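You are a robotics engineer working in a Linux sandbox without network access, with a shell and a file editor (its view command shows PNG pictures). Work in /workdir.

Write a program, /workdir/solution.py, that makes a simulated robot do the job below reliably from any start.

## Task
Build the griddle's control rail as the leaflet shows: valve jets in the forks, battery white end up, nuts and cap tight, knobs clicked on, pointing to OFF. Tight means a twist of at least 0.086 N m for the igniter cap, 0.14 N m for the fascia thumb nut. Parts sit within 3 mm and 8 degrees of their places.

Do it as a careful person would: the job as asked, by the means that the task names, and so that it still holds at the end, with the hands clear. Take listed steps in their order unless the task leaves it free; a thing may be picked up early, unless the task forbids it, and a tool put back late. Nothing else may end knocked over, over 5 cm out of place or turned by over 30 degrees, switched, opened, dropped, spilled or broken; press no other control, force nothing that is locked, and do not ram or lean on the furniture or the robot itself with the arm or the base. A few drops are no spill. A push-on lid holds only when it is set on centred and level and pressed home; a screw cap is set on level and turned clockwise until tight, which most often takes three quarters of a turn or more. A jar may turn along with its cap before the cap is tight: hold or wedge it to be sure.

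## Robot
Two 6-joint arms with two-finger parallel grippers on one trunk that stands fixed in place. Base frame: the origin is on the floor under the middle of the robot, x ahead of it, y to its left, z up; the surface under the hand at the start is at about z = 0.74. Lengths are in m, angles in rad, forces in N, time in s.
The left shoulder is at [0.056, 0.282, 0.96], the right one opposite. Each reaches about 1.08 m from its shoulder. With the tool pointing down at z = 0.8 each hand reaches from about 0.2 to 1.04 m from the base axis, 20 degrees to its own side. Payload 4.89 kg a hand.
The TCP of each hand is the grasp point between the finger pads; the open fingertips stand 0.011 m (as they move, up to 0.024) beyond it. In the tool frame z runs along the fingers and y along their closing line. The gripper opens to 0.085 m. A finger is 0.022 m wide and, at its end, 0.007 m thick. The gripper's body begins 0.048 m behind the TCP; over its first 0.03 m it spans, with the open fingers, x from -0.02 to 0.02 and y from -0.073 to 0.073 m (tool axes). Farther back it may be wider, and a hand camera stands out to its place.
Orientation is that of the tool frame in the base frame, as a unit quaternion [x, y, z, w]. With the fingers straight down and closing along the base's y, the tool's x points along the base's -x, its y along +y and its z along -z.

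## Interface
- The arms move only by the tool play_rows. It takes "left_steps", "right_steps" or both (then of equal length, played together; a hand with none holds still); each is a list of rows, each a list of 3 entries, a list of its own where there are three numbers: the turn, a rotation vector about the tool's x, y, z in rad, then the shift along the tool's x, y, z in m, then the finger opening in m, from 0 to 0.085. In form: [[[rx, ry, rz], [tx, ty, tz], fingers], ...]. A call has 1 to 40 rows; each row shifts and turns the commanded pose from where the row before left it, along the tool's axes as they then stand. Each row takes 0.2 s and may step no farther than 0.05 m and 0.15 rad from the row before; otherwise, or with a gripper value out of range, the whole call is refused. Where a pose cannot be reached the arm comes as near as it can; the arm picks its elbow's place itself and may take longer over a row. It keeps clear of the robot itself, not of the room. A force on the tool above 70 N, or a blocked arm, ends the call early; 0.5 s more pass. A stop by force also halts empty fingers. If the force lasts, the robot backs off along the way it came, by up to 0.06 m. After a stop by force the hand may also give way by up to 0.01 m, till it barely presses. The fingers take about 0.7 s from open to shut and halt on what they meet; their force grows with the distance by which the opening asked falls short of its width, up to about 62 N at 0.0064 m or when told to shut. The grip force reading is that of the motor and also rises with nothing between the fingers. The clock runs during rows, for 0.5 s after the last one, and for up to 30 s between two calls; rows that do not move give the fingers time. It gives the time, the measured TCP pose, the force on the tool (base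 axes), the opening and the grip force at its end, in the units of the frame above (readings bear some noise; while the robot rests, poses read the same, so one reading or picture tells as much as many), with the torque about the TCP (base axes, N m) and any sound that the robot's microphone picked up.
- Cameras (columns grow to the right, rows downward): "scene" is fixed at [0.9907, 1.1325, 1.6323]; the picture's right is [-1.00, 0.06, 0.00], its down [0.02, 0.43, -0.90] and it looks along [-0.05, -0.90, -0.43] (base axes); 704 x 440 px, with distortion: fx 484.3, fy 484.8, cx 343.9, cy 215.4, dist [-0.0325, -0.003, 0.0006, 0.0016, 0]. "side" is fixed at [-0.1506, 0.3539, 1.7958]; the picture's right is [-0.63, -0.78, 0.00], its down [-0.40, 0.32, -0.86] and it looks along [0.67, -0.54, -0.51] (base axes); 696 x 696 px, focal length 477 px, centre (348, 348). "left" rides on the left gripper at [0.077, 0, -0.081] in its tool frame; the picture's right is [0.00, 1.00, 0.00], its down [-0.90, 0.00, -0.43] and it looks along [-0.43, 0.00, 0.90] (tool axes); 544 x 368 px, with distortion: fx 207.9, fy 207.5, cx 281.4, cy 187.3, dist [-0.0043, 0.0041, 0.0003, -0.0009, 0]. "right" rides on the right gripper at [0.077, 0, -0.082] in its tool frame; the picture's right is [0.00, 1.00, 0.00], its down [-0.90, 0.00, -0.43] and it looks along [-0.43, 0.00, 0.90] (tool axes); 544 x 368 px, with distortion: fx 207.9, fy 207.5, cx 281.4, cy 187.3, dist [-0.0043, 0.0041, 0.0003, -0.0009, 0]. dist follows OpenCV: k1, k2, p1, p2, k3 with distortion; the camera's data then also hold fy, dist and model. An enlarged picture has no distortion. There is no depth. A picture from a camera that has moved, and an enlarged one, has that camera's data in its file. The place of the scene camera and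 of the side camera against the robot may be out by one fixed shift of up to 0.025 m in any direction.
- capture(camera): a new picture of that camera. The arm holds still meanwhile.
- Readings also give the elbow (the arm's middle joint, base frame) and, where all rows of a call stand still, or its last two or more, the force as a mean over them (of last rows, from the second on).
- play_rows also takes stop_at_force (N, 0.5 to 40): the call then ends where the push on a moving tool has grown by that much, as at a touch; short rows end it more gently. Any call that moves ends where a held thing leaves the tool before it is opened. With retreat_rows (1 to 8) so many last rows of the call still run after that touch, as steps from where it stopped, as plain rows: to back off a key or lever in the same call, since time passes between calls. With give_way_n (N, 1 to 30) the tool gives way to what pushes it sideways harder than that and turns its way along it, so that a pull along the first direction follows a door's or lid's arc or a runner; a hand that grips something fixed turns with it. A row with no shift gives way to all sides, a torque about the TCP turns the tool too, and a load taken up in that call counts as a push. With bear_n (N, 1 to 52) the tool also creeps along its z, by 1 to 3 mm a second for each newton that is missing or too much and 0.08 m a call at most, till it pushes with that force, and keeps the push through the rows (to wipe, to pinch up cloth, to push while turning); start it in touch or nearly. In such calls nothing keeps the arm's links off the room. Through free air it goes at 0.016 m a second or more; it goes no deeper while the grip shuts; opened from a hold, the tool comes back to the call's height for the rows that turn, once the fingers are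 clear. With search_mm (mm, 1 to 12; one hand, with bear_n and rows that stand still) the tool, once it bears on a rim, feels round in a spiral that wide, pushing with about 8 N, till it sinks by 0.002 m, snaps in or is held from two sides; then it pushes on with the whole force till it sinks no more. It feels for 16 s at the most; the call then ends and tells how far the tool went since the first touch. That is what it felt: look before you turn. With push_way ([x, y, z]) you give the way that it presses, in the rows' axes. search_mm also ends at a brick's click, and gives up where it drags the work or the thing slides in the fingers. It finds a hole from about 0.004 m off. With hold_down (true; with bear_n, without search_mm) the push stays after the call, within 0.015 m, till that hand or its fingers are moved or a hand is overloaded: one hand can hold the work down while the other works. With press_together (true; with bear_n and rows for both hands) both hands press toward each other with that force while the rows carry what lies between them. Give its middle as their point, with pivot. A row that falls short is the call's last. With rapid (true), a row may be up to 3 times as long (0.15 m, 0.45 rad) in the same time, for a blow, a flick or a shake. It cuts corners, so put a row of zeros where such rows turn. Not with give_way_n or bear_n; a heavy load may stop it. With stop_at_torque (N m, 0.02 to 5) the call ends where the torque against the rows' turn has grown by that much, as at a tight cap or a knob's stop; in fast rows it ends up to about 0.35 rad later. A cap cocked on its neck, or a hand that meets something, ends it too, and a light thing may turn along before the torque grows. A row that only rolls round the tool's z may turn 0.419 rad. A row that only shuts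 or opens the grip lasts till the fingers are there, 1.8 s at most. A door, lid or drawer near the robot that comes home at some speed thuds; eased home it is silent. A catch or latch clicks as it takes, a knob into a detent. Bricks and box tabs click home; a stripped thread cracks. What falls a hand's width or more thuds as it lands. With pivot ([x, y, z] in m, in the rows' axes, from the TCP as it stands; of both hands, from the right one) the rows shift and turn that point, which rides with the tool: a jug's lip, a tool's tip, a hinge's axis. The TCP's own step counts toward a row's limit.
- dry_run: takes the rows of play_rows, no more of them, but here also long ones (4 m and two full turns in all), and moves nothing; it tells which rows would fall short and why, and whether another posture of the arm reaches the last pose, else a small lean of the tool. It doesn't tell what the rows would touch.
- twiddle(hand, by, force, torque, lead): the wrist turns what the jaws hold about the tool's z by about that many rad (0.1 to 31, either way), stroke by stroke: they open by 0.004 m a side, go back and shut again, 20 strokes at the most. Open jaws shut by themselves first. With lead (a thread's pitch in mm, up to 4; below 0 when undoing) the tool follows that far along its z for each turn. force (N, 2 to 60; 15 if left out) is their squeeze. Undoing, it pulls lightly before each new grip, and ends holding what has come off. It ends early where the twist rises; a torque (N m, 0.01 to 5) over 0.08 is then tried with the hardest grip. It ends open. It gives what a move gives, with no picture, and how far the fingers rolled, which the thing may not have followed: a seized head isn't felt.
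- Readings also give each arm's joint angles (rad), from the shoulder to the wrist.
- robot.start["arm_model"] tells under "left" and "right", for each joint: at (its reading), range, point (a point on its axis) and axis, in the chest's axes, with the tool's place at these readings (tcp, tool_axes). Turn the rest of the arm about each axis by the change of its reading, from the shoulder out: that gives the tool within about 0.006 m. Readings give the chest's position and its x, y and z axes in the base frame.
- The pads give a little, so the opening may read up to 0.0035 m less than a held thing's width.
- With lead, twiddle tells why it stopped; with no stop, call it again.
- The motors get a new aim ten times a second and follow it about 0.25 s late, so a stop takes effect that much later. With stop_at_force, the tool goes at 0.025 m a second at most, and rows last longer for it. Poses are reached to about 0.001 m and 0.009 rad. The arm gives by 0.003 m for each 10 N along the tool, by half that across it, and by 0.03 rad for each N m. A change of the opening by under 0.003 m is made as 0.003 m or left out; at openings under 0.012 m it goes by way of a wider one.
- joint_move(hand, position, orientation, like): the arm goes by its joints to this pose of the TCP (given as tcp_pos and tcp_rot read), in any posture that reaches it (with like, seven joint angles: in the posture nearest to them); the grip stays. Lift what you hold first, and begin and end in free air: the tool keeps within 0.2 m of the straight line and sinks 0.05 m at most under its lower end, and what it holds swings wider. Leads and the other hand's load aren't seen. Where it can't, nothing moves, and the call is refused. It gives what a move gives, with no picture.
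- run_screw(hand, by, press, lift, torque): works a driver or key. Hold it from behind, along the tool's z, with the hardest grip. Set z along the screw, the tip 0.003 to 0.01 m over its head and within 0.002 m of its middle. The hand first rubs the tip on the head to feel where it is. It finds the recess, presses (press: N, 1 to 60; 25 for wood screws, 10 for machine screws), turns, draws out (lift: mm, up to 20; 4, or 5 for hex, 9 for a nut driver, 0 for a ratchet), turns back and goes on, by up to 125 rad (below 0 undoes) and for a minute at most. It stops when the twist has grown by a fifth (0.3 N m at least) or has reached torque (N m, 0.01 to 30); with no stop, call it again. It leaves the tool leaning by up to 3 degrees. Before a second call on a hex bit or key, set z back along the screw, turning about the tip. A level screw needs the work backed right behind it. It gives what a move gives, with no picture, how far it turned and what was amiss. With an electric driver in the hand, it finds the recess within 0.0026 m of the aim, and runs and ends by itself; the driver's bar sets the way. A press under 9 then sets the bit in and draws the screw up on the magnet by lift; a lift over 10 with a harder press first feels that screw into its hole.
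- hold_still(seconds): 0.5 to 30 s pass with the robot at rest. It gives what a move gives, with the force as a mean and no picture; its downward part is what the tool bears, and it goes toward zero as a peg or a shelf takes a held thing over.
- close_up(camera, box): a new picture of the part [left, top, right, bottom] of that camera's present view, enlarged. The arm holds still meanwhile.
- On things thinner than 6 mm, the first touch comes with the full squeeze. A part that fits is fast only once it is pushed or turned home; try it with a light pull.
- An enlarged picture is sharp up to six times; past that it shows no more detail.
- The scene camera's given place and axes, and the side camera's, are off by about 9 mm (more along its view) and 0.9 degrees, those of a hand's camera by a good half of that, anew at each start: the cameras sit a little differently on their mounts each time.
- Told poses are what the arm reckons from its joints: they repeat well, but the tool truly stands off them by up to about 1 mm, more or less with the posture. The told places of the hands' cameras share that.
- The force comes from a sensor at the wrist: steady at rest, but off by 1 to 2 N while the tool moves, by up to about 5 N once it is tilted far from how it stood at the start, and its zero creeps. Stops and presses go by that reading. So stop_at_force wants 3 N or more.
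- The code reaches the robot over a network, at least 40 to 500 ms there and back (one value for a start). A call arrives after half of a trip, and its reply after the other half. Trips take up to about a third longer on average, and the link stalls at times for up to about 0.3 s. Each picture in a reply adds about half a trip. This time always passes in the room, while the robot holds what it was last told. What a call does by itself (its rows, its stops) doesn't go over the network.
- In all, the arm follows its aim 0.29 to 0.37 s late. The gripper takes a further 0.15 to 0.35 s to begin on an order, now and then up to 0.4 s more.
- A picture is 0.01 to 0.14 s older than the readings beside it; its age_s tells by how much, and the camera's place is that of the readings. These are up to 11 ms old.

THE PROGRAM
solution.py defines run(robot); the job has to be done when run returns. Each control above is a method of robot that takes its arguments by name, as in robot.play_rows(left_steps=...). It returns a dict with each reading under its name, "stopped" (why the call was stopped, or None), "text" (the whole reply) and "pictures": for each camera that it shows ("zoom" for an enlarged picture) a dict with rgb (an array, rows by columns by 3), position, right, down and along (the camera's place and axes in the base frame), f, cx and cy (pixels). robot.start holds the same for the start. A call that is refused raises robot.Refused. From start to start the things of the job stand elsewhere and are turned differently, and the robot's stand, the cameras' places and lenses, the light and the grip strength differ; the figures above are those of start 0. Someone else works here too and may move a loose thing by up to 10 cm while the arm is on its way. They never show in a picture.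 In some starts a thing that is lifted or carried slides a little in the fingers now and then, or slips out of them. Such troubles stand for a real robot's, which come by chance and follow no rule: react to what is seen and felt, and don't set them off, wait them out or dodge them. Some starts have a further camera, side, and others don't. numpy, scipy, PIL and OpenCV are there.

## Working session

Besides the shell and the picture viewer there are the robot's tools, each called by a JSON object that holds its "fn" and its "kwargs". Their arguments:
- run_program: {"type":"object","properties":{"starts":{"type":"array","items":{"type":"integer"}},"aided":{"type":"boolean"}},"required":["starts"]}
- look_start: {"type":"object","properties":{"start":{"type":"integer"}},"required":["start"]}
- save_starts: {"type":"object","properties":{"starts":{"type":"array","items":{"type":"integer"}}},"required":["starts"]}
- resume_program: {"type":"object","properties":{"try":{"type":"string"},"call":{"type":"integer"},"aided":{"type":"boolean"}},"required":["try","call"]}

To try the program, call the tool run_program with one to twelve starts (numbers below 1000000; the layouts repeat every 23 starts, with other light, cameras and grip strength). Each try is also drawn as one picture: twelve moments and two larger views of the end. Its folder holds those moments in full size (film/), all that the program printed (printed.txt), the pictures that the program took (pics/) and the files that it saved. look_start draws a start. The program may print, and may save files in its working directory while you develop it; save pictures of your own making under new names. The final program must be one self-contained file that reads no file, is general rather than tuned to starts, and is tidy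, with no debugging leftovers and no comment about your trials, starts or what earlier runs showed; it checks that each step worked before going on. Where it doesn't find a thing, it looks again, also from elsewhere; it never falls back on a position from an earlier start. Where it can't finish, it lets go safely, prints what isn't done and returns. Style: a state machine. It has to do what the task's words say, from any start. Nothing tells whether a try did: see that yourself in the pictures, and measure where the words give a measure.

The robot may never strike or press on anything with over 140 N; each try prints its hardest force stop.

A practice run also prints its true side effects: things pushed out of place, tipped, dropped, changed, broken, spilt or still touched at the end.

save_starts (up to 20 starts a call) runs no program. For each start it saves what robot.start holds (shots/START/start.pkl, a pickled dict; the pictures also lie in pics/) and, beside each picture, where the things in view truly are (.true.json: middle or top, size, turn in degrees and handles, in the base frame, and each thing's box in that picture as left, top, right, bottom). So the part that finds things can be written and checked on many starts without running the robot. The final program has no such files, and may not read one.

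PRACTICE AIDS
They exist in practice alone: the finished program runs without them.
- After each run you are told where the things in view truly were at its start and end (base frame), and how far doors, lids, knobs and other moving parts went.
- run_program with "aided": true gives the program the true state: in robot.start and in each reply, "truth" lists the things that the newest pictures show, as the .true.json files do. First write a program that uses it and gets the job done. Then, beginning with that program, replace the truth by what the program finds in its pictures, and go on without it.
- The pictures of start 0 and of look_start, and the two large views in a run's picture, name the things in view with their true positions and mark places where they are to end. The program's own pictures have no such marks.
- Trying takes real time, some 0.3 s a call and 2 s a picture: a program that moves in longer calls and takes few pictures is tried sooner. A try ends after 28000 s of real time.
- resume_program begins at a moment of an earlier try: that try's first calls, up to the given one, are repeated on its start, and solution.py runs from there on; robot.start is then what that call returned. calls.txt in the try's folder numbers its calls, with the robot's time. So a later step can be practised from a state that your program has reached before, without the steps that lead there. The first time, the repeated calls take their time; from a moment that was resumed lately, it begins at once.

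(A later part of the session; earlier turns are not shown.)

```bash
cd /workdir; cat dev/src/00_head.py dev/src/25_parts.py dev/src/48_bench.py
```

```text
"""Builds the griddle's control rail in the order of its leaflet.

Lengths are in metres, except in the shape tables, which are in millimetres.
A pose is a 4 x 4 matrix in the robot's base frame.
"""
import functools
import itertools
from dataclasses import dataclass, field

import cv2
import numpy as np
from scipy import ndimage
from scipy.spatial import ConvexHull, cKDTree
from scipy.spatial.transform import Rotation

HANDS = ("left", "right")
MM = 0.001
X, Y, Z = np.eye(3)


class Setback(Exception):
    """A step did not work; the state machine looks again and retries it."""


# --------------------------------------------------------------------------
# Rigid geometry
# --------------------------------------------------------------------------

def unit(vector):
    return vector / max(np.linalg.norm(vector), 1e-12)


def turn(axis, angle=1.0):
    return cv2.Rodrigues(np.asarray(axis, float) * angle)[0]


def pose(rotation=None, position=(0, 0, 0)):
    result = np.eye(4)
    if rotation is not None:
        result[:3, :3] = rotation
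    result[:3, 3] = position
    return result


def inverse(frame):
    return pose(frame[:3, :3].T, -frame[:3, :3].T @ frame[:3, 3])


def carry(frame, points):
    return np.asarray(points) @ frame[:3, :3].T + frame[:3, 3]


def shifted(frame, offset):
    return pose(frame[:3, :3], frame[:3, 3] + offset)


def turn_between(start, end):
    """The rotation vector, in the axes of start, that leads to end."""
    return Rotation.from_matrix(start[:3, :3].T @ end[:3, :3]).as_rotvec()


def angle_between(a, b):
    return float(np.arccos(np.clip(unit(a) @ unit(b), -1, 1)))


def angle_about(axis, a, b):
    a, b = a - axis * (a @ axis), b - axis * (b @ axis)
    return float(np.arctan2(axis @ np.cross(a, b), a @ b))


def swing(a, b):
    """The least rotation that takes the direction a to b."""
    axis = np.cross(a, b)
    if np.linalg.norm(axis) < 1e-9:
        axis = np.cross(a, X if abs(a[0]) < 0.9 else Y)
    return turn(unit(axis), angle_between(a, b))


def wrap(angle, period=2 * np.pi):
    return (angle + period / 2) % period - period / 2


def blend(start, end, share):
    return pose(start[:3, :3] @ turn(turn_between(start, end), share),
                start[:3, 3] + share * (end[:3, 3] - start[:3, 3]))


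def flattened(frame, level):
    return pose(turn(Z, angle_about(Z, X, frame[:3, 0])), (frame[0, 3], frame[1, 3], level))


def gap(a, b):
    return float(np.linalg.norm(a[:3, 3] - b[:3, 3]))


TOOL_DOWN = turn(Y, np.pi)


# --------------------------------------------------------------------------
# The parts. Each frame has its origin under the part's middle; on the finished rail all frames are
# parallel, with x toward the forks and y toward the gas inlet.
# --------------------------------------------------------------------------

SOCKETS = (145, 80, -80, -145)
POSTS = (195, -195)
BOARD_HEIGHT = 12 * MM
WIDE_OPEN = 85 * MM
BOARD_SPAN, NAME_PLATE = ((-150, 180), (-420, 420)), ((-149, -130), (316, 420))
FASCIA_END, FASCIA_TOP, FASCIA_UNDERSIDE, DIAL_PITCH = 215 * MM, 10.8 * MM, 9.3 * MM, 65 * MM


def rail_pieces():
    pieces = [block("black", (-16, 16), (-210, 210), (15, 39), 1.0),
              block("steel", (-16, 16), (-16, 16), (39, 51)),
              lathe("brass", (210, 11), (220, 11), at=(0, 0, 27), axis=Y, sides=6, outlined=False),
              lathe("brass", (220, 7), (236, 7), at=(0, 0, 27), axis=Y, sides=12, outlined=False)]
    for side in (-1, 1):
        pieces += [stroke((13.8 * side, -13, 51), (13.8 * side, 13, 51)),
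                   stroke((-13, 13.8 * side, 51), (13, 13.8 * side, 51)),
                   block("steel", (-50, 50), (170 * side - 14.7, 170 * side + 14.7), (0, 3))]
    for y in SOCKETS:
        pieces += [lathe("brass", (39, 11.9), (51, 11.9), at=(0, y, 0)), rim(6.6, (0, y, 50)), rim(7.7, (0, y, 51)),
                   block("steel", (24.3, 31.7), (y + 5.7, y + 8.7), (39, 61.3)),
                   block("steel", (24.3, 31.7), (y - 8.7, y - 5.7), (39, 61.3)),
                   block("steel", (16, 32), (y - 9, y + 9), (36, 39), outlined=False)]
    for y in POSTS:
        pieces += [lathe("steel", (39, 8), (75, 8), at=(0, y, 0)),
                   lathe("steel", (75, 2.8), (91.2, 2.8), (92, 2.0), at=(0, y, 0), sides=12)]
    return pieces


def fascia_pieces():
    pieces = [block("sage", (-29, 29), (-215, 215), (0, 10.8)), rim(11.4, (0, 0, 10.8))]
    for y in SOCKETS:
        pieces += [rim(5.5, (0, y, 10.8)), rim(28, (0, y, 10.8))]
    return pieces + [rim(3.5, (0, y, 10.8)) for y in POSTS]


RAIL = Shape(*rail_pieces(), spacing=2)
FASCIA = Shape(*fascia_pieces(), spacing=3, most_per_edge=28,
               hollow=Shape(block("other", (-27, 27), (-216, 216), (-1, 9)), spacing=20))
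MAT = Shape(block("mat", *(np.array(BOARD_SPAN) + (2, -2)), (-0.4, 0)), spacing=12)
VALVE = Shape(lathe("brass", (0, 5.5), (0.8, 6.3), (11, 6.3)),
              block("brass", (-10.9, 10.9), (-10.9, 10.9), (11, 33), 1.8),
              lathe("brass", (33, 4), (60.3, 4), (61.3, 3), sides=16),
              lathe("brass", (11, 4.4), (32, 4.4), at=(0, 0, 17), axis=X, sides=16),
              lathe("brass", (32.6, 4.8), (40.8, 4.8), at=(0, 0, 17), axis=X, sides=16))
BARREL = Shape(block("black", (-13, 13), (-13, 13), (0, 12)),
               lathe("black", (12, 13.5), (33.2, 13.5), (34, 12.7)),
               lathe("black", (34, 10.5), (52.2, 10.5), (52.9, 9.8)), rim(8.4, (0, 0, 52.9)))
BATTERY = Shape(lathe("green", (0, 6.95), (35, 6.95)), lathe("white", (35, 6.95), (47.9, 6.95), (48.4, 6.45)),
                lathe("steel", (48.4, 2.5), (50, 2.5), sides=12))
CAP = Shape(lathe("black", (0, 14.6), (21.8, 14.6), (22.7, 13.8)),
            lathe("red", (22.7, 11.1), (24.5, 11.1), (27.5, 8.1)), rim(11.3, (0, 0, 0), -Z))
NUT = Shape(lathe("steel", (0, 6.6), (3.8, 6.6)), lathe("steel", (3.8, 10.85), (13.5, 10.85)),
            rim(3.4, (0, 0, 13.5)), rim(3.4, (0, 0, 0), -Z))
KNOB = Shape(lathe("brown", (0, 17.9), (4.8, 17.9), (6.5, 16.1)),
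             lathe("brown", (6.5, 12.1), (23.2, 12.1), (25.2, 10.1)),
             block("brown", (9, 19.2), (-4.4, 4.4), (6, 23.3), 1.3),
             block("white", (0, 11.5), (-1.6, 1.6), (25.2, 25.7)),
             block("white", (12, 18), (-1.6, 1.6), (23.3, 23.8)), rim(4.6, (0, 0, 0), -Z))
STANDS = Shape(*[lathe("beech", (0, 14.4), (12, 14.4), at=(x, y, 0), sides=16)
                 for x, y in itertools.product((-70, 30), (280, 355))],
               lathe("beech", (0, 14.9), (14, 14.9), at=(-105, 70, 0), sides=16), spacing=3)


@dataclass(frozen=True, eq=False)
class Kind:
    name: str
    shape: Shape
    places: tuple      # the (y, z) of each one on the finished rail
    period: float      # the turn about its axis that leaves it the same, or zero if any turn does
    telltales: tuple   # the materials that give it away in a picture
    fingertips: tuple  # how far down it the fingers may reach to put it in its place
    azimuths: tuple    # and from which sides
    entry: float       # how far above its place it first meets its counterpart
    drop: float = 0.0  # how far above its place it is let go
    leans: tuple = (0,)  # how far the tool may lean against its axis
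    standing: tuple = (0,)  # the tilts at which it may be let go to end up standing
    lying: float = np.pi / 2  # its tilt when it lies on its side


KINDS = {kind.name: kind for kind in (
    Kind("barrel", BARREL, ((0, 39),), np.pi / 2, ("black",), (16,), (0, np.pi / 6, np.pi / 3), 12 * MM),
    Kind("valve", VALVE, tuple((y, 40) for y in SOCKETS), 2 * np.pi, ("brass",), (14,), (0, np.pi), 11 * MM),
    Kind("fascia", FASCIA, ((0, 66),), 2 * np.pi, (), (1.6,), (np.pi / 2, -np.pi / 2), 35 * MM,
         leans=(0, 0.2, -0.2)),
    Kind("nut", NUT, tuple((y, 77) for y in POSTS), 0.0, ("steel", "white"), (3.5,), (0,), 15 * MM),
    Kind("battery", BATTERY, ((0, 52),), 0.0, ("green", "white"), (36,), (0,), 40 * MM, 7 * MM),
    Kind("cap", CAP, ((0, 82),), 0.0, ("black", "red"), (6, 13.7), (0,), 14 * MM),
    Kind("knob", KNOB, tuple((y, 81) for y in SOCKETS), 2 * np.pi, ("brown",), (9, 13.7),
         tuple(side + turned for turned in (np.pi / 16, -np.pi / 16) for side in (0, np.pi)), 21 * MM,
         standing=(0, 0.3, 0.55), lying=np.radians(111)))}


@dataclass(eq=False)
class Part:
    kind: Kind
    frame: np.ndarray
    score: float = 0.0

    @property
    def body(self):
        return self.kind.shape, self.frame

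    @property
    def centre(self):
        return carry(self.frame, self.kind.shape.centre)

    @property
    def tilt(self):
        return angle_between(self.frame[:3, 2], Z)

    def distances(self, points):
        return self.kind.shape.depths(carry(inverse(self.frame), points))


def fingertip(opening):
    """How far the fingertips stand beyond the TCP."""
    return np.sqrt(0.0575 ** 2 - (opening / 2 - 0.0055) ** 2) - 0.0332


def link(width, *corners):
    """A flat link of the gripper from its (y, z) outline."""
    return Solid(np.array([(x, y, z) for x in (-width, width) for y, z in corners]) * MM, "black", False)


@functools.cache
def _gripper(opening, fingers_only):
    pad, tip = opening / 2, fingertip(opening * MM) / MM
    knee = 55.2 + 6.9 * opening / 85, -63.5 - 23.8 * opening / 85
    pieces = [block("black", (-31, 31), (-38, 38), (-95, -65), 8, False),
              lathe("black", (-240, 52), (-80, 52), sides=12, outlined=False),
              Solid(np.array([(x, y, z) for x, z in ((56, -87), (97, -68), (108, -92), (66, -112), (35, -125))
                              for y in (-45, 45)]) * MM, "other", False)]
    for side in (-1, 1):
        outlines = [(11, (pad, tip), (pad + 7.3, tip), (pad + 8.5, tip - 38), (pad, tip - 38)),
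                    (13.5, (pad + 5, tip - 20), (pad + 12, tip - 22), (pad + 31, tip - 48), (pad + 28, tip - 57),
                     (pad + 2, tip - 48)),
                    (19.5, (pad + 2, tip - 42), (pad + 12, tip - 40), (20, -80), (8, -76)),
                    (9, (pad + 21, tip - 52), (pad + 30, tip - 46), (knee[0] + 7, knee[1]), (knee[0], knee[1] - 7),
                     (30, -90))]
        pieces += [link(width, *[(side * y, z) for y, z in corners]) for width, *corners in outlines]
    return Shape(*pieces[3 * fingers_only:], spacing=5)


def gripper_shape(opening, fingers_only=False):
    return _gripper(round(opening / MM), fingers_only)


# --------------------------------------------------------------------------
# The bench: what is known to be where
# --------------------------------------------------------------------------

class Bench:
    """The table, the board with the rail, and the parts found so far."""

    def __init__(self, board, rail, views):
        self.board, self.rail = board, rail
        self.loose, self.fitted = [], []
        self.shunned = []  # tool poses at which a grip has failed
        self.table_span = self._table_span(views)

    def _table_span(self, views):
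        grid = Grid(shifted(self.board, -BOARD_HEIGHT * Z), (-0.4, 0.21), (-0.9, 0.9), 0.004)
        x, y = grid.local[..., 0], grid.local[..., 1]
        top = within(x, y, BOARD_SPAN, 0.012)
        for view in views:
            colours, shown = grid.lay(view, colours_of(view.balanced()))
            alike = likeness(colours)
            top |= shown & (alike[MATERIALS.index("wood")] > alike[MATERIALS.index("other")] + 2.5)
        rows = ndimage.binary_closing(top[:, np.abs(y[0]) < 0.4].mean(axis=1) > 0.5, iterations=2)
        columns = ndimage.binary_closing(top[np.abs(x[:, 0]) < 0.14].mean(axis=0) > 0.4, iterations=2)
        spans = []
        for inside, places in ((rows, x[:, 0]), (columns, y[0])):
            runs, _ = ndimage.label(inside)
            run = places[runs == runs[np.abs(places).argmin()]]
            spans.append((run.min() / MM, run.max() / MM))
        return spans

    @property
    def level(self):
        return self.board[2, 3]

    def local(self, points):
        return carry(inverse(self.board), points)

    def over(self, spans, points, margin):
        local = self.local(points)
        return within(local[..., 0], local[..., 1], spans, margin)

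    def on_board(self, points, margin=0.0):
        return self.over(BOARD_SPAN, points, margin)

    def on_table(self, points, margin=0.0):
        return self.over(self.table_span, points, margin)

    def ground(self, points, margin=0.0):
        return self.level - BOARD_HEIGHT * ~self.on_board(points, margin)

    def clearance(self, shape, frame):
        """How far a shape floats above the table or the board."""
        points = carry(frame, np.vstack([shape.corners, shape.edge_points]))
        return float(np.min(points[:, 2] - self.ground(points, -MM)))

    def shuns(self, tool):
        return any(gap(tool, failed) < 6 * MM and np.abs(np.diag(failed[:3, :3].T @ tool[:3, :3])).min() > 0.9
                   for failed in self.shunned)

    def bodies(self, without=()):
        """Everything that stands on the table or the board, as shapes with their poses."""
        return ([(RAIL, self.rail), (STANDS, self.board)]
                + [part.body for part in self.loose + self.fitted if part not in without])

    def assembly(self):
        return [(RAIL, self.rail)] + [part.body for part in self.fitted]

    def move_assembly(self, motion):
        """Takes note that the rail, which only stands on the board, has slid with all that is on it."""
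        rail = flattened(motion @ self.rail, self.level)
        for part in self.fitted:
            part.frame = rail @ inverse(self.rail) @ part.frame
        self.rail = rail

    def missing(self, kind):
        return len(kind.places) - sum(part.kind is kind for part in self.loose + self.fitted)

    def admit(self, doubtful):
        """Makes up for missing parts with the likeliest of some doubtful ones; a failed grip there counts against one."""
        def likelihood(part):
            return part.score - 0.05 * sum(np.linalg.norm(tool[:3, 3] - part.centre) < 0.04 for tool in self.shunned)

        for part in sorted(doubtful, key=likelihood, reverse=True):
            if self.missing(part.kind) and all(np.linalg.norm(part.centre - other.centre) > 0.012 for other in self.loose):
                self.loose.append(part)

    def open_seats(self, kind):
        seats = [self.rail @ pose(None, (0, y * MM, z * MM)) for y, z in kind.places]
        return [seat for seat in seats if not any(part.kind is kind and gap(part.frame, seat) < 0.02
                                                  for part in self.fitted)]
```

```bash
cd /workdir; cat dev/src/65_crew.py dev/src/70_plan.py
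```

```text
# --------------------------------------------------------------------------
# Both arms together: moving about and looking round
# --------------------------------------------------------------------------

TABLE_LEVEL = 0.74
HIGH_LEVEL = TABLE_LEVEL + 0.24
SURVEY_BOX = (0.2, 0.0, 0.83, 0.63)
SURVEY_STATIONS = (0.44, 0.18, -0.12, -0.37, -0.62)
SURVEY_SHIFTS = ((0, 0), (0.03, 0.11), (-0.05, -0.09))
# Distance, heading, slant and lean of the views from which a camera is measured against the rail.
GAUGING_VIEWS = ((0.26, 0, 0.1, 0), (0.16, 0, 0.5, 0), (0.16, 1.5, 0.5, 0), (0.16, -1.5, 0.5, 0),
                 (0.16, -2.4, 0.5, 0), (0.17, -0.9, 0.9, 0.5), (0.17, 0, 1.0, 0.6))


class Crew:
    """The two arms. One works while the other waits out of its way."""

    def __init__(self, robot):
        self.arms = [Arm(robot, hand) for hand in HANDS]
        self.bench = None
        self.surveys = 0

    def other(self, arm):
        return self.arms[arm is self.arms[0]]

    def nearer(self, point):
        return self.arms[int(point[1] < 0)]

    def park(self, arm):
        place = pose(TOOL_DOWN, (0.48, 0.6 * arm.side, 1.05))
        if gap(arm.tool, place) > 0.01:
            arm.go_over(place, HIGH_LEVEL)

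    def travel(self, arm, target, alone=True):
        """Moves to the target at the lowest level at which the way is clear."""
        if alone:
            self.park(self.other(arm))
        room = Room(self.bench)
        for level in np.arange(min(arm.aim[2, 3], target[2, 3]), HIGH_LEVEL + 0.1, 0.02):
            start = arm.raised(arm.aim, level)
            rows = arm.sweep(start, arm.raised(target, level))
            if all(room.passes(arm, blend(a, b, share), 0.014 if a is not start and b is not rows[-1] else 0.006)
                   for share in (0.5, 0.25, 0.75) for a, b in zip([start] + rows, rows)):
                return arm.go_over(target, level)
        raise Setback("there is no clear way for the " + arm.hand + " hand")

    def play_both(self, paths, **options):
        """Runs both hands through their poses together."""
        left, right = (arm.rows(path) for arm, path in zip(self.arms, paths))
        reply = self.arms[0].robot.play_rows(**left, **right, **options)
        for arm in self.arms:
            arm.resync(reply)
        if reply["stopped"]:
            raise Setback("the hands were stopped: " + reply["stopped"])

    def survey(self):
        """Pictures of the whole bench from above, each time from somewhat different places."""
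        dx, dy = SURVEY_SHIFTS[self.surveys % len(SURVEY_SHIFTS)]
        self.surveys += 1
        views = []
        for y in SURVEY_STATIONS:
            arm = self.arms[int(y < 0)]
            tool = arm.camera.tool_for(np.array([0.8 + dx, y + dy, TABLE_LEVEL]), 0.39, -arm.side * np.pi / 2, 0)
            tool[:3, 3] = arm.kinematics.drawn_in(tool[:3, 3], tool[:3, 2])[0]
            arm.opening = WIDE_OPEN
            self.park(self.other(arm))
            arm.go_over(tool, HIGH_LEVEL)
            views.append(arm.look(box=np.round(np.tile(arm.camera.size, 2) * SURVEY_BOX).astype(int).tolist()))
        return views

    def gauge(self, arm, board, rail, survey):
        """Measures a hand's camera against its end of the rail. Returns where that hand finds the board and that end."""
        end, views = (0, 0.16 * arm.side, 0), []
        point = carry(rail, end) + 0.048 * Z
        self.park(self.other(arm))
        for distance, heading, slant, lean in GAUGING_VIEWS:
            tool = arm.raised(arm.camera.tool_for(point, distance, heading * arm.side, slant, lean), rail[2, 3] + 0.13)
            tool[:3, 3] = arm.kinematics.drawn_in(tool[:3, 3], tool[:3, 2])[0]
            if arm.kinematics.reaches(tool):
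                arm.go_over(tool, rail[2, 3] + 0.13)
                views.append(arm.look(ball(point, 0.054)))
        board, rail = measure_camera(board, rail, views + [view for view in survey if view.camera is arm.camera])
        supports = [edge_support(RAIL, rail, [view]) for view in views]
        trace("gauge", arm.hand, rail[:3, 3], board[:3, 3], np.round(supports, 2), arm.camera.correction[:3, 3])  #dev
        if np.mean(supports) < 0.55 or min(supports) < 0.42:
            raise Setback("the rail was not seen clearly")
        return board, carry(rail, end)

    def find_bench(self, views):
        """Finds the board and the rail in a survey, and measures both cameras."""
        board = find_board(views, TABLE_LEVEL)
        for arm in self.arms:
            arm.camera.correction = np.eye(4)
            balance(arm.camera, views, board)
        board, rail = calibrate(board, board, views, (16, 12, 9, 6, 4, 3))
        trace("rough", edge_support(RAIL, rail, views))  #dev
        if edge_support(RAIL, rail, views) < 0.4:
            board, rail = calibrate(board, find_bar(views, board), views, (16, 12, 9, 6, 4, 3))
        (board, right), (other, left) = (self.gauge(arm, board, rail, views) for arm in reversed(self.arms))
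        if abs(left[2] - right[2]) > 4 * MM:
            raise Setback("the hands do not agree on the rail's height")
        rail = pose(turn(Z, angle_about(Z, Y, left - right)), (left + right) / 2)
        self.bench = Bench(flattened(blend(board, other, 0.5), rail[2, 3]), rail, views)

    def viewpoints(self, arm, point):
        """Poses from which a hand's camera has a clear view of a point, the handiest first."""
        room = Room(self.bench)
        for lean, (heading, slant) in itertools.product((0, 0.3, 0.6), (
                (0, 0.35), (-1.3, 0.6), (1.3, 0.6), (0, 0), (-0.6, 0.6), (0.6, 0.6), (-2.3, 0.5), (2.3, 0.5))):
            tool = arm.camera.tool_for(point, 0.21, heading * arm.side, slant + 0.7 * lean, lean)
            tool = shifted(tool, max(0.0, self.bench.level + 0.115 - tool[2, 3]) * Z)
            if room.passes(arm, tool, 0.016) and room.shows(arm, tool, point):
                yield tool

    def close_views(self, point, radius, count=2, arm=None):
        """Close views of a place from directions well apart, as they are taken."""
        arm, sights = arm or self.nearer(point), []
        arm.opening = WIDE_OPEN
        for tool in self.viewpoints(arm, point):
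            sight = point - carry(tool, arm.camera.mount[:3, 3])
            if all(angle_between(sight, other) > 0.45 for other in sights):
                sights.append(sight)
                self.travel(arm, tool)
                yield arm.look(ball(point, radius))
                if len(sights) == count:
                    return

    def inspect(self, seed, arm=None):
        """Looks closely at a seed, and adds the parts that clearly are there. Returns a doubtful one, or None."""
        bench = self.bench
        charts = [Chart(view, bench, bench.bodies()) for view in self.close_views(seed.point, 0.058, arm=arm)]
        seeds = [seed] if charts else []
        while seeds:
            part = identify(list(filter(bench.missing, seeds[0].kinds)), seeds[0].point, charts, bench, bench.bodies())
            trace("inspect", seeds[0].point, [k.name for k in seeds[0].kinds], describe(part))  #dev
            if part is None or part.score < GOOD_SCORE:
                return part
            bench.loose.append(part)
            for chart in charts:
                chart.explain(bench.bodies())
            seeds = [other for other in charts[0].seeds()
                     if other.promise > 0.5 and np.linalg.norm(other.point - seed.point) < 0.035]
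        return None

    def take_stock(self, views, thorough):
        """Drops the parts that are no longer where they were, and looks for all that are missing."""
        bench = self.bench
        charts = [Chart(view, bench, bench.bodies(without=bench.loose)) for view in views]
        bench.loose = [part for part in bench.loose if still_there(part, charts, bench)]
        if bench.missing(KINDS["fascia"]):
            bench.loose += filter(None, [find_fascia(views, bench, (0.006,) + (0.05, 0.09) * thorough, bench.bodies())])
        tried, doubtful, last = [], [], self.arms[1].tool[:3, 3]
        while True:
            for chart in charts:
                chart.explain(bench.bodies())
            seeds = [seed for chart in charts for seed in chart.seeds()
                     if seed.promise > (0.1 if thorough else 0.22) and any(map(bench.missing, seed.kinds))
                     and all(np.linalg.norm(seed.point - point) > 0.012 for point in tried)]
            if not seeds:
                break
            seed = max(seeds, key=lambda seed: (
                (seed.promise + (seed.promise > 0.45)) * (1 if bench.missing(seed.kinds[0]) else 0.3)
                + 0.3 * (self.nearer(seed.point) is self.nearer(last)) - np.linalg.norm(seed.point - last) / 2))
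            last = seed.point
            tried.append(last)
            doubtful += filter(None, [self.inspect(seed)])
        if thorough:
            bench.admit(doubtful)

# --------------------------------------------------------------------------
# Planning how a part gets from where it lies to its place
# --------------------------------------------------------------------------

MARGINS = (4 * MM, 2.5 * MM, 1.2 * MM)
STEEPEST = np.radians(62)
HOVER, EASY_REACH = 22 * MM, 0.89


@dataclass
class Move:
    """One pick and one put: to the part's place, or to a spot from which that is easier."""
    arm: Arm
    part: Part
    grip: Grip
    target: np.ndarray
    margin: float
    final: bool


def lean_of(tool):
    return angle_between(tool[:3, 2], -Z)


def strain(arm, tool):
    """How awkward a pose is: leaning, the wrist rolled far, the camera turned away from the robot."""
    return lean_of(tool) + 0.1 * abs(arm.kinematics.roll(tool)) + 0.1 * tool[0, 0]


class Planner:
    """Plans the next move of one part. With another part given, it only gets out of that one's way."""

    def __init__(self, crew, part, in_way_of=None, ignored=()):
        self.crew, self.part, self.kind, self.in_way_of = crew, part, part.kind, in_way_of
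        self.room = Room(crew.bench, without=[part, *ignored])
        self.seats = crew.bench.open_seats(part.kind)

    @functools.cache
    def put(self, arm, seat, grip):
        """The easiest of a seat's equal poses at which the arm can put the part with that grip, or None."""
        targets = [self.seats[seat] @ pose(turn(Z, angle)) for angle in spins(self.kind)]
        targets = [target for target in targets if arm.kinematics.reaches(
            target @ grip.tool, shifted(target @ grip.tool, (self.kind.entry + HOVER) * Z))]
        for target in sorted(targets, key=lambda target: strain(arm, target @ grip.tool)):
            if self.room.admits(arm, shifted(target @ grip.tool, self.kind.drop * Z), grip.width, MARGINS[-1]):
                return target
        return None

    def placers(self):
        """The arms that can put the part in a seat."""
        return [arm for arm in self.crew.arms if any(self.put(arm, seat, grip) is not None
                for seat in range(len(self.seats)) for grip in fitting_grips(self.kind))]

    def remoteness(self, point):
        return min((np.linalg.norm((point - arm.kinematics.base)[:2]) for arm in self.placers), default=0)

    def direct(self, frame, margin):
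        """The move from that pose straight to a seat, or None."""
        side = frame[1, 3]
        takes = {arm: sorted((grip for grip in fitting_grips(self.kind) if lean_of(frame @ grip.tool) < STEEPEST
                              and arm.kinematics.reaches(frame @ grip.tool)),
                             key=lambda grip: strain(arm, frame @ grip.tool) - 100 * grip.bearing)
                 for arm in self.placers}
        admitted = functools.cache(lambda arm, grip: self.room.admits(arm, frame @ grip.tool, grip.width, margin))
        for seat in sorted(range(len(self.seats)), key=lambda seat: -abs(self.seats[seat][1, 3] - side)):
            for arm in sorted(takes, key=lambda arm: -arm.side * (side + self.seats[seat][1, 3])):
                for grip in takes[arm]:
                    if self.put(arm, seat, grip) is not None and admitted(arm, grip):
                        return Move(arm, self.part, grip, self.put(arm, seat, grip), margin, True)
        return None

    def rest(self, grip, tilt):
        """The pose in which the held part is set down at a tilt, before any turn about the vertical."""
        across = grip.tool[:3, 1]
        side = np.cross(across, Z)
        side *= -1 if side @ grip.tool[:3, 2] > 0 else 1
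        up = np.sin(tilt) * side + np.cos(tilt) * Z
        rest = pose(np.array([np.cross(across, up), across, up]) if tilt else None)
        return shifted(rest, -self.kind.shape.lowest(rest) * Z)

    def firm_grips(self, arm, frame, margin, tilt):
        """Grips that the arm can take at that pose, with the rest that each leads to; the best first, one of a sort."""
        grips, tools = all_grips(self.kind)
        ways = tools[:, :3, 2]
        now = np.arccos(np.clip(-ways @ frame[2, :3], -1, 1))
        then = np.arccos(np.clip(np.hypot(ways[:, 0], ways[:, 1]) * np.sin(tilt) - ways[:, 2] * np.cos(tilt), -1, 1))
        askew = np.abs(tools[:, :3, 1] @ frame[2, :3])
        usable = (np.maximum(now, then) < STEEPEST) & (askew < 0.5)
        costs = (np.maximum(now, then) + 0.2 * (now + then) + (askew > 0.3)
                 - 60 * np.minimum([grip.bearing for grip in grips], 0.012))
        sorts = set()
        for index in np.flatnonzero(usable)[np.argsort(costs[usable], kind="stable")]:
            grip = grips[index]
            sort = tuple(np.round(grip.tool[:3, ::2], 1).ravel())
            if sort not in sorts and self.room.admits(arm, frame @ grip.tool, grip.width, margin):
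                rest = self.rest(grip, tilt)
                lacking = 2 * MM - gripper_shape(grip.width).lowest(rest @ grip.tool)
                if lacking < (3 * MM if self.kind.name == "nut" else 0):
                    sorts.add(sort)
                    yield grip, shifted(rest, max(lacking, 0) * Z)

    def set_downs(self, arm, grip, rest):
        """Poses on free spots at which the held part can be set down, a few to a spot and turned well apart."""
        held = self.part.frame @ grip.tool
        rest = shifted(rest, -carry(rest, self.kind.shape.centre) * [1, 1, 0])
        for spot in self.spots:
            frames = {yaw: pose(turn(Z, yaw), spot) @ rest for yaw in np.arange(0, 6.28, np.pi / 6)}
            costs = {yaw: strain(arm, frame @ grip.tool) + 0.1 * np.linalg.norm(turn_between(held, frame @ grip.tool))
                     for yaw, frame in frames.items() if arm.kinematics.reaches(frame @ grip.tool)}
            taken = []
            for yaw in sorted(costs, key=costs.get):
                if (all(abs(wrap(yaw - other)) > 1.4 for other in taken) and self.room.holds(self.kind.shape, frames[yaw])
                        and self.room.admits(arm, frames[yaw] @ grip.tool, grip.width, MARGINS[0])):
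                    taken.append(yaw)
                    yield frames[yaw]

    def spots(self):
        """Free spots, well apart; first the roomy ones on the way to a seat, in easy reach and far from the table's edge."""
        spots, free = self.room.spots()
        radius = self.kind.shape.radius
        usable = (free > 0.4 * radius + 0.012) & (self.in_way_of.distances(spots) > 0.1 if self.in_way_of else True)
        spots, cramped = spots[usable], np.maximum(radius + 0.012 - free[usable], 0)
        costs = (np.linalg.norm(spots - self.part.centre, axis=1)
                 + np.min([np.linalg.norm(spots - seat[:3, 3], axis=1) for seat in self.seats], axis=0)
                 + 25 * cramped + 0.1 * ~self.crew.bench.on_board(spots, -0.035)
                 + [self.remoteness(spot) > EASY_REACH for spot in spots])
        chosen = []
        for spot in spots[np.argsort(costs)]:
            if all(np.linalg.norm(spot - other) > 0.024 for other in chosen):
                chosen.append(spot)
        return chosen

    def staged(self, margin, tilt, wanted, tries):
        """The move to a spot at which the part, let go at that tilt, comes to rest in a way that is wanted."""
        for arm in sorted(self.crew.arms, key=lambda arm: -arm.side * self.part.centre[1]):
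            for grip, rest in itertools.islice(self.firm_grips(arm, self.part.frame, margin, tilt), 4):
                for target in itertools.islice(self.set_downs(arm, grip, rest), tries):
                    if wanted(righted(self.kind.shape, target)):
                        return Move(arm, self.part, grip, target, margin, False)
        return None

    def can_stand_up(self, frame):
        """Whether the part, if it lay at about that pose, could be stood up in one move."""
        return all(any(next(self.firm_grips(arm, shifted(frame, offset), MARGINS[0], tilt), None)
                       for tilt in self.kind.standing for arm in self.crew.arms)
                   for offset in (0.008 * (X + Y), -0.008 * (X + Y)))

    def rescued(self, margin):
        """The move that takes the part, just as it lies, to a spot with more room round it."""
        shape, frame = self.part.body
        takes = ((arm, grip) for grip in makeshift_grips(self.part) for arm in self.crew.arms
                 if self.room.admits(arm, frame @ grip.tool, grip.width, margin))
        for arm, grip in itertools.islice(takes, 4):
            lowest = min(shape.lowest(frame), gripper_shape(grip.width).lowest(frame @ grip.tool) - 2 * MM)
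            for target in itertools.islice(self.set_downs(arm, grip, shifted(frame, -lowest * Z)), 100):
                if gap(target, frame) > 0.04 and self.room.off_things(shape, target, 0.045) >= 0.045:
                    return Move(arm, self.part, grip, target, margin, False)
        return None

    def options(self):
        """Moves, or None where there is no such move, from the best sort to the worst."""
        part = self.part
        if not self.in_way_of:
            yield from (self.direct(part.frame, margin) for margin in MARGINS)
        if self.kind.name == "fascia":
            yield plan_haul(self)
            return
        ways = list(itertools.product(MARGINS, self.kind.standing))
        yield from (self.staged(*way, lambda frame: self.direct(frame, MARGINS[0]), 18) for way in ways)
        if part.tilt > 0.1 or self.in_way_of:
            yield from (self.staged(*way, lambda frame: True, 1) for way in ways)
        if part.tilt > 1.2:
            yield from (self.staged(margin, self.kind.lying, self.can_stand_up, 16) for margin in MARGINS)
        yield from (self.rescued(margin) for margin in MARGINS)

    def next_move(self):
        return next(filter(None, self.options()), None)


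def plan_step(crew, kind):
    """The next move for any loose part of a kind; where all are hemmed in, one that takes a neighbour away."""
    bench = crew.bench
    parts = sorted((part for part in bench.loose if part.kind is kind), key=lambda part: (part.tilt > 0.1, -part.score))
    for part in parts:
        if move := Planner(crew, part).next_move():
            return move
    for part in parts:
        distances = {other: part.distances(other.centre[None])[0] for other in bench.loose
                     if other is not part and other.kind.name != "fascia"}
        near = sorted((other for other in distances if distances[other] < (0.2 if kind.name == "fascia" else 0.08)),
                      key=distances.get)
        for count, other in enumerate(near, 1):
            if Planner(crew, part, ignored=near[:count]).next_move():
                if move := Planner(crew, other, in_way_of=part).next_move():
                    return move
    bench.shunned.clear()
    bench.loose = [other for other in bench.loose if all(part.distances(other.centre[None])[0] > 0.04 for part in parts)]
    raise Setback(f"there is no way to take a {kind.name}" if parts else f"no loose {kind.name} is known")
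```

```bash
cd /workdir; cat dev/exp/devlog.py; cat dev/lg.sh; cat dev/build.sh; ls runs/028_start54; grep -n "" runs/028_start54/log.txt | sed -n '/STATE pick/,$p' | grep -n -i -E "nut|twid|hold|height|touch" | cut -c1-220 | sed -n 1,5p
```

```text
# ---- dev only ----
import pickle, re, time as _time, os as _os
np.set_printoptions(precision=4, suppress=True, linewidth=200)
_log=open('log.txt','w',buffering=1); _n=[0]
def trace(*a): print(f'[{_n[0]}]',*[round(float(x),4) if isinstance(x,(float,np.floating)) else x for x in a],file=_log)
def tw(a,b): return np.r_[np.degrees(turn_between(a,b)),1000*(b[:3,3]-a[:3,3])].round(2)
def describe(p):
    if p is None: return 'none'
    return f"{p.kind.name} {np.round(carry(p.frame,(p.kind.shape.corners.min(0)+p.kind.shape.corners.max(0))/2)*1000,1)} yaw {np.degrees(np.arctan2(p.frame[1,0],p.frame[0,0])):.1f} tilt {np.degrees(p.tilt):.1f} s {p.score:.2f}"
class Logged:
    def __init__(s,r): s.r=r; s.start=r.start; s.Refused=r.Refused; s.truth=r.start.get('truth'); pickle.dump({**r.start,'pictures':{h:{**r.start['pictures'][h],'rgb':np.zeros(r.start['pictures'][h]['rgb'].shape[:2]+(0,))} for h in HANDS if h in r.start.get('pictures',{})}},open('start.pk','wb'))
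    def __getattr__(s,name):
        f=getattr(s.r,name)
        def g(**k):
            _n[0]+=1; r=f(**k)
            if 'truth' in r: s.truth=r['truth']
            h=k.get('hand') or k.get('camera') or ('left' if 'left_steps' in k else 'right')
            o={a:b for a,b in k.items() if not a.endswith('_steps') and a not in('hand','camera','push_way')}
            if name in('close_up','capture'): trace('   *',name,h,f"t={r.get('time')}"); return r
            loud=name!='play_rows' or o or r['stopped']
            txt=' | '.join(l for l in r['text'].splitlines() if l and not l.startswith(('left_','right_','time','chest','truth','left joints allow','right joints allow')))
            trace('   >' if loud else '   .',name if name!='play_rows' else len(k.get(h+'_steps',[])),h[0],o or '',np.round(np.array(r[h+'_tcp_pos'])*1000,1),'F',np.round(r[h+'_ft_force'],1),'M',np.round(r[h+'_moment'],2),'w',r[h+'_opening'],re.sub(r'head pan, tilt: \[[^]]*\]|; the commanded pose[^|]*','',txt)[:500])
            return r
        return g
def save_state(crew,name='state.pk',**more):
    b=crew.bench
    pickle.dump(dict(board=b.board,rail=b.rail,span=b.table_span,loose=[(p.kind.name,p.frame) for p in b.loose],fitted=[(p.kind.name,p.frame) for p in b.fitted],
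        cams=[(a.camera.mount,a.camera.correction,a.camera.gains,a.camera.focal,a.camera.middle,a.camera.size) for a in crew.arms],kin=[a.kinematics.__dict__ for a in crew.arms],call=_n[0],**more),open(name,'wb'))
    trace('SAVED',name)
def load_state(robot,path):
    s=pickle.load(open(path,'rb')); crew=Crew.__new__(Crew); crew.arms=[]; crew.surveys=1
    rep=robot.hold_still(seconds=0.5)
    for h,c,k in zip(HANDS,s['cams'],s['kin']):
        a=Arm.__new__(Arm); a.robot,a.hand,a.reply=robot,h,rep; a.kinematics=Kinematics.__new__(Kinematics); a.kinematics.__dict__=k
        a.aim,a.doubt,a.opening,a.side,a.held=a.tool,1.0,min(a.width,WIDE_OPEN),(1 if h=='left' else -1),None; a.heard=''
        a.camera=Camera.__new__(Camera); a.camera.mount,a.camera.correction,a.camera.gains,a.camera.focal,a.camera.middle,a.camera.size=c; crew.arms.append(a)
    b=crew.bench=Bench.__new__(Bench); b.board,b.rail,b.table_span=s.get('board',s['rail']),s['rail'],s['span']
    b.shunned=[]; b.loose=[Part(KINDS[n],f) for n,f in s['loose']]; b.fitted=[Part(KINDS[n],f) for n,f in s['fitted']]
    _n[0]=s['call']+1
    return crew,s
def snap(name,view,items):
    im=view.rgb.copy()
    for k,(shape,frame) in enumerate(items):
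        e=Edges.of(shape,frame,view,items[:k]+items[k+1:]).seek(0.7*MM)
        for p,s in zip(e.pixels,e.support()): cv2.circle(im,tuple(np.round(p*16).astype(int)),14,(0,255,0) if s>0.5 else (255,0,255),-1,cv2.LINE_AA,4)
    cv2.imwrite(f'{name}_{_n[0]}.jpg',im[...,::-1])
def truth_of(robot,*names):
    trace('truth',[(t['name'],t['centre'],t.get('yaw'),t.get('tilt'),t.get('foot_top_z')) for t in robot.truth or [] if any(n in t['name'] for n in names)])
def hh(arm,seat): return round(1000*height_over(arm,seat),2), (1000*((arm.tool@arm.held.frame)[:2,3]-seat[:2,3])).round(2), np.degrees(turn_between(seat,arm.tool@arm.held.frame)).round(2)

def keep(name,view,**k):
    c=view.camera
    pickle.dump(dict(png=cv2.imencode('.png',view.rgb)[1],told=view.told,focal=view.focal,middle=view.middle,opening=view.opening,cam=(c.mount,c.correction,c.gains,c.focal,c.middle,c.size),**k),open(f'{name}_{_n[0]}.pk','wb'))
#!/bin/bash
# lg.sh RUN FROM_REGEX [N] [WIDTH]: filtered log
awk -v p="$2" '$0~p{f=1} f' /workdir/runs/$1/log.txt | grep -v '^\[[0-9]*\]    [.*]' | grep -v 'STATE\|SAVED\|truth' | sed 's/; the commanded pose.*//; s/, .push_way.: \[[^]]*\]//; s/head pan, tilt: \[[^]]*\]//; s/the force on the tool changed by as much as was asked/touch/; s/array//g' | tr -s ' ' | cut -c1-${4:-330} | head -${3:-60}
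#!/bin/bash
# build.sh [extra.py ...] : concatenates the sources into solution.py. With extras: dev build (devlog + extras); without: lines marked #dev are stripped
cd /workdir
if [ $# -gt 0 ]; then cat dev/src/*.py dev/exp/devlog.py "$@" > solution.py; else cat dev/src/*.py | grep -v '#dev$' > solution.py; fi
python3 -m py_compile solution.py && wc -l solution.py
after_115.jpg
after_133.jpg
after_181.jpg
after_202.jpg
after_236.jpg
after_258.jpg
calls.txt
film
film.png
hold_105.pk
hold_124.pk
hold_169.pk
hold_175.pk
hold_190.pk
hold_196.pk
hold_211.pk
hold_227.pk
hold_249.pk
hold_267.pk
hold_330.pk
hold_336.pk
hold_339.pk
hold_343.pk
hold_349.pk
hold_352.pk
hold_356.pk
hold_362.pk
hold_365.pk
hold_429.pk
hold_435.pk
hold_438.pk
hold_442.pk
hold_448.pk
hold_451.pk
hold_455.pk
hold_461.pk
hold_464.pk
hold_498.pk
hold_504.pk
hold_507.pk
hold_511.pk
hold_517.pk
hold_520.pk
hold_524.pk
hold_530.pk
hold_533.pk
hold_567.pk
hold_573.pk
hold_576.pk
hold_580.pk
hold_586.pk
hold_589.pk
hold_593.pk
hold_599.pk
hold_602.pk
hold_662.pk
hold_668.pk
hold_671.pk
hold_675.pk
hold_681.pk
hold_684.pk
hold_688.pk
hold_694.pk
hold_697.pk
hold_731.pk
hold_737.pk
hold_740.pk
hold_744.pk
hold_750.pk
hold_753.pk
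hold_757.pk
hold_763.pk
hold_766.pk
log.txt
pics
present_105.jpg
present_124.jpg
present_169.jpg
present_190.jpg
present_227.jpg
present_249.jpg
present_267.jpg
present_330.jpg
present_343.jpg
present_356.jpg
present_429.jpg
present_442.jpg
present_455.jpg
present_498.jpg
present_511.jpg
present_524.jpg
present_567.jpg
present_580.jpg
present_593.jpg
present_662.jpg
present_675.jpg
present_688.jpg
present_731.jpg
present_744.jpg
present_757.jpg
printed.txt
refound_117.jpg
refound_135.jpg
refound_162.jpg
refound_183.jpg
refound_204.jpg
refound_220.jpg
refound_242.jpg
refound_260.jpg
refound_323.jpg
refound_422.jpg
refound_491.jpg
refound_560.jpg
refound_629.jpg
refound_655.jpg
refound_724.jpg
refound_98.jpg
solution.py
start.pk
state1.pk
state2.pk
state3.pk
state4.pk
state5.pk
state6.pk
15:145:[105] hold 0.86 0.87 0.86 [-0.21 -0.11 -0.56 -2.04 -0.65  1.26] [-0.95 -0.59 -0.1 ]
23:153:[109] touch (12.82, array([ 0.1 , -0.05]), array([0.01, 0.29, 0.03]))
26:156:[111] height (1.42, array([0.05, 0.15]), array([0.09, 0.15, 0.04]))
53:183:[124] hold 0.77 0.77 0.77 [ 0.25 -0.07  0.11  0.72 -0.28 -0.42] [ 0.37 -0.3  -0.02]
61:191:[128] touch (0.78, array([0.54, 0.45]), array([-0.02,  0.05, -0.02]))
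```

```bash
cd /workdir; awk '/^\[258\]/{f=1} /^\[32[0-9]\]/{f=0} f' runs/028_start54/log.txt | cut -c1-420 | sed -n 1,70p
```

```text
[258]    * close_up right t=None
[258] truth [('control fascia', [0.794, -0.165, 0.824], -90.0, 0, [0.819, 0.83]), ('fascia thumb nut', [0.608, -0.234, 0.747], 20.0, 0, [0.74, 0.754]), ('fascia thumb nut', [0.712, -0.344, 0.759], 130.0, 0, [0.752, 0.766]), ('gas rail', [0.795, -0.152, 0.798], -90.0, 0, [0.752, 0.844])]
[258] after 0.89 [ 0.07 -0.05  0.01 -0.24 -0.17  0.81]
[258] STATE tick_off
[258] DONE fascia
[258] SAVED state6.pk
[258] STATE choose
[258] MOVE nut [ 711.7 -345.7  759.5] yaw 40.7 tilt 0.0 s 0.74 ('right', True, 0.004) [0.7949 0.028  0.8301]
[258] STATE pick
[259]    . 14 r  [ 711.1 -345.7  846.1] F [-1.4 -0.7  0.8] M [ 0.08 -0.22  0.  ] w 0.0323 
[260]    * close_up right t=None
[260] refound nut [ 711.6 -345.8  759.4] yaw 40.9 tilt 0.0 s 0.71 [-0.0577 -0.0951 -0.0847]
[261]    . 2 r  [ 711.1 -345.8  841.1] F [-1.1  0.   0.7] M [-0.01 -0.19  0.02] w 0.0323 
[262]    > 13 r {'stop_at_force': 5} [ 711.3 -345.9  781.2] F [-1.  -0.3  0.7] M [ 0.02 -0.17  0.01] w 0.0323 
[263]    . 2 r  [ 711.3 -345.9  781.5] F [-1.3 -0.4  0.6] M [ 0.03 -0.21  0.  ] w 0.0323 
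[264]    . 1 r  [ 711.3 -345.9  781.4] F [-1.3 -0.6  0.6] M [ 0.06 -0.2   0.01] w 0.0221 
[264] shut 0.0215 0.0221
[265]    > 7 r {'stop_at_force': 11} [ 711.3 -345.9  811.3] F [-0.8 -0.5 -0.2] M [ 0.03 -0.14 -0.01] w 0.0221 
[265] STATE line_up
[266]    . 14 r  [823.9  35.5 895. ] F [-0.6 -0.2  0.2] M [ 0.   -0.12  0.02] w 0.0221 
[267]    * close_up right t=None
[267] hold 0.78 0.78 0.78 [-0.02 -0.01 -0.29 -1.27 -0.39  8.35] [-0.03 -0.33  6.63]
[267] track 0.86 [-0.    0.    0.    0.17 -0.39  0.06]
[267] counterpart [-0.    0.    0.    0.06  0.07  0.  ]
[267] STATE fasten
[268]    . 2 r  [795.1  28.  895.4] F [-0.4 -0.2 -0.1] M [ 0.02 -0.08 -0.02] w 0.0221 
[269]    . 2 r  [795.2  28.1 886. ] F [-1.3 -0.5  0. ] M [ 0.04 -0.2   0.  ] w 0.0221 
[270]    . 2 r  [795.1  28.1 884.5] F [-0.6 -0.2  0.4] M [-0.01 -0.11  0.  ] w 0.0221 
[271]    > 12 r {'stop_at_force': 4} [794.5  28.6 871.9] F [-1.4  0.   1.5] M [ 0.17 -0.16  0.  ] w 0.0221  | stopped in row 9 (right hand): the force on the tool changed by as much as was asked
[271] touch (7.52, array([-0.62,  0.76]), array([ 0.31, -0.22,  0.07]))
[272]    > 6 r {'bear_n': 10} [794.6  28.5 871.9] F [-4.8  1.4  9.9] M [ 0.11 -0.09 -0.02] w 0.0221 
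[272] height (7.52, array([-0.45,  0.67]), array([ 0.22, -0.29,  0.07]))
[273]    > 6 r {'bear_n': 2} [794.6  28.5 871.9] F [-3.3  2.3  2.8] M [ 0.13 -0.15 -0.01] w 0.0221 
[274]    > twiddle r {'by': np.float64(18.84955592153876), 'force': 15, 'torque': 0.14, 'lead': 1.0} [794.4  29.3 873.8] F [-1.  -0.2  0. ] M [ 0.01 -0.15  0.  ] w 0.0  | fingers rolled: 8.727 | strokes: 4 | stopped: the grip shut on nothing
[275]    . 6 r  [794.8  29.4 873.3] F [-5.6 -0.1 18.5] M [ 0.02 -0.02  0.01] w 0.0 
[275] SETBACK the nut slipped from the fingers
[275] STATE recover
[276]    > hold_still r {'seconds': 0.5} [794.9  29.4 873.3] F [-5.5 -0.2 18.4] M [-0.01 -0.06  0.  ] w 0.0 
[277]    . 1 r  [794.9  29.4 873.3] F [-5.2 -0.1 18.3] M [ 0.01 -0.02 -0.03] w 0.0 
[278]    . 7 r  [795.3  28.2 912.5] F [-0.6 -0.9  0.5] M [ 0.13 -0.12 -0.02] w 0.0 
[279]    . 2 r  [795.6  29.7 923.6] F [-1.1  0.4  0.3] M [-0.05 -0.2   0.  ] w 0.0 
[279] STATE look_round
[280]    . 18 r  [ 479.4 -599.2 1051.1] F [-1.   0.   0.1] M [ 0.   -0.18  0.02] w 0.0 
[281]    . 12 l  [ 751.4  272.7 1047.3] F [-0.2  0.1  0.5] M [-0.04 -0.04 -0.01] w 0.0851 
[282]    * close_up left t=None
[283]    . 7 l  [ 750.1   13.  1049.1] F [-0.2  0.5  0.1] M [-0.09 -0.03  0.  ] w 0.0851 
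[284]    * close_up left t=None
[285]    . 15 l  [ 479.2  600.3 1049.2] F [ 0.5 -0.6  0.4] M [0.07 0.05 0.  ] w 0.0851 
[286]    . 13 r  [ 750.1 -133.4 1048.2] F [-1.  -0.1 -0.1] M [ 0.   -0.16  0.  ] w 0.0848 
[287]    * close_up right t=None
[288]    . 7 r  [ 749.3 -382.1 1049. ] F [-0.7  0.3  0.2] M [-0.08 -0.11  0.01] w 0.0848 
[289]    * close_up right t=None
[290]    . 7 r  [ 749.4 -632.  1049. ] F [-1.1  0.8  1.1] M [-0.12 -0.18  0.  ] w 0.0848 
[291]    * close_up right t=None
[291] track 0.73 [-0.    0.    0.11 -0.49  0.19  0.22]
[291] still there knob [ 765.6 -431.4  766.4] yaw -83.7 tilt 0.0 s 0.80 0.9108
[291] still there knob [ 934.1 -449.5  766.8] yaw 34.4 tilt 0.0 s 0.82 0.8081
[291] still there knob [ 837.9 -581.2  766.1] yaw 133.3 tilt 0.0 s 0.80 0.8704
[291] still there knob [ 704.  -582.8  766.4] yaw 101.3 tilt 0.0 s 0.81 0.8384
[291] still there nut [ 607.7 -235.7  747.8] yaw -89.2 tilt 0.0 s 0.69 0.8399
[291] still there cap [ 589.5 -310.   754.8] yaw 26.1 tilt 180.0 s 0.85 0.8205
[291] still there battery [870.  -97.8 778.3] yaw 97.5 tilt 0.0 s 0.90 0.818
[292]    . 12 r  [ 836.1 -310.3  893.7] F [-1.  -0.3  0.3] M [ 0.   -0.16  0.03] w 0.0848 
[293]    * close_up right t=None
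[294]    . 6 r  [ 724.7 -332.5  868.3] F [-0.5  0.4  0.2] M [-0.06 -0.08 -0.01] w 0.0848 
[295]    * close_up right t=None
[295] inspect [ 0.7595 -0.3102  0.7651] ['nut', 'barrel', 'cap'] none
[296]    . 6 r  [ 837.  -277.9  894.1] F [-1.2  0.  -0.1] M [-0.05 -0.2   0.02] w 0.0848 
[297]    * close_up right t=None
[298]    . 7 r  [ 725.4 -300.5  867.8] F [-1.1  0.   0.1] M [-0.02 -0.19  0.  ] w 0.0848 
```

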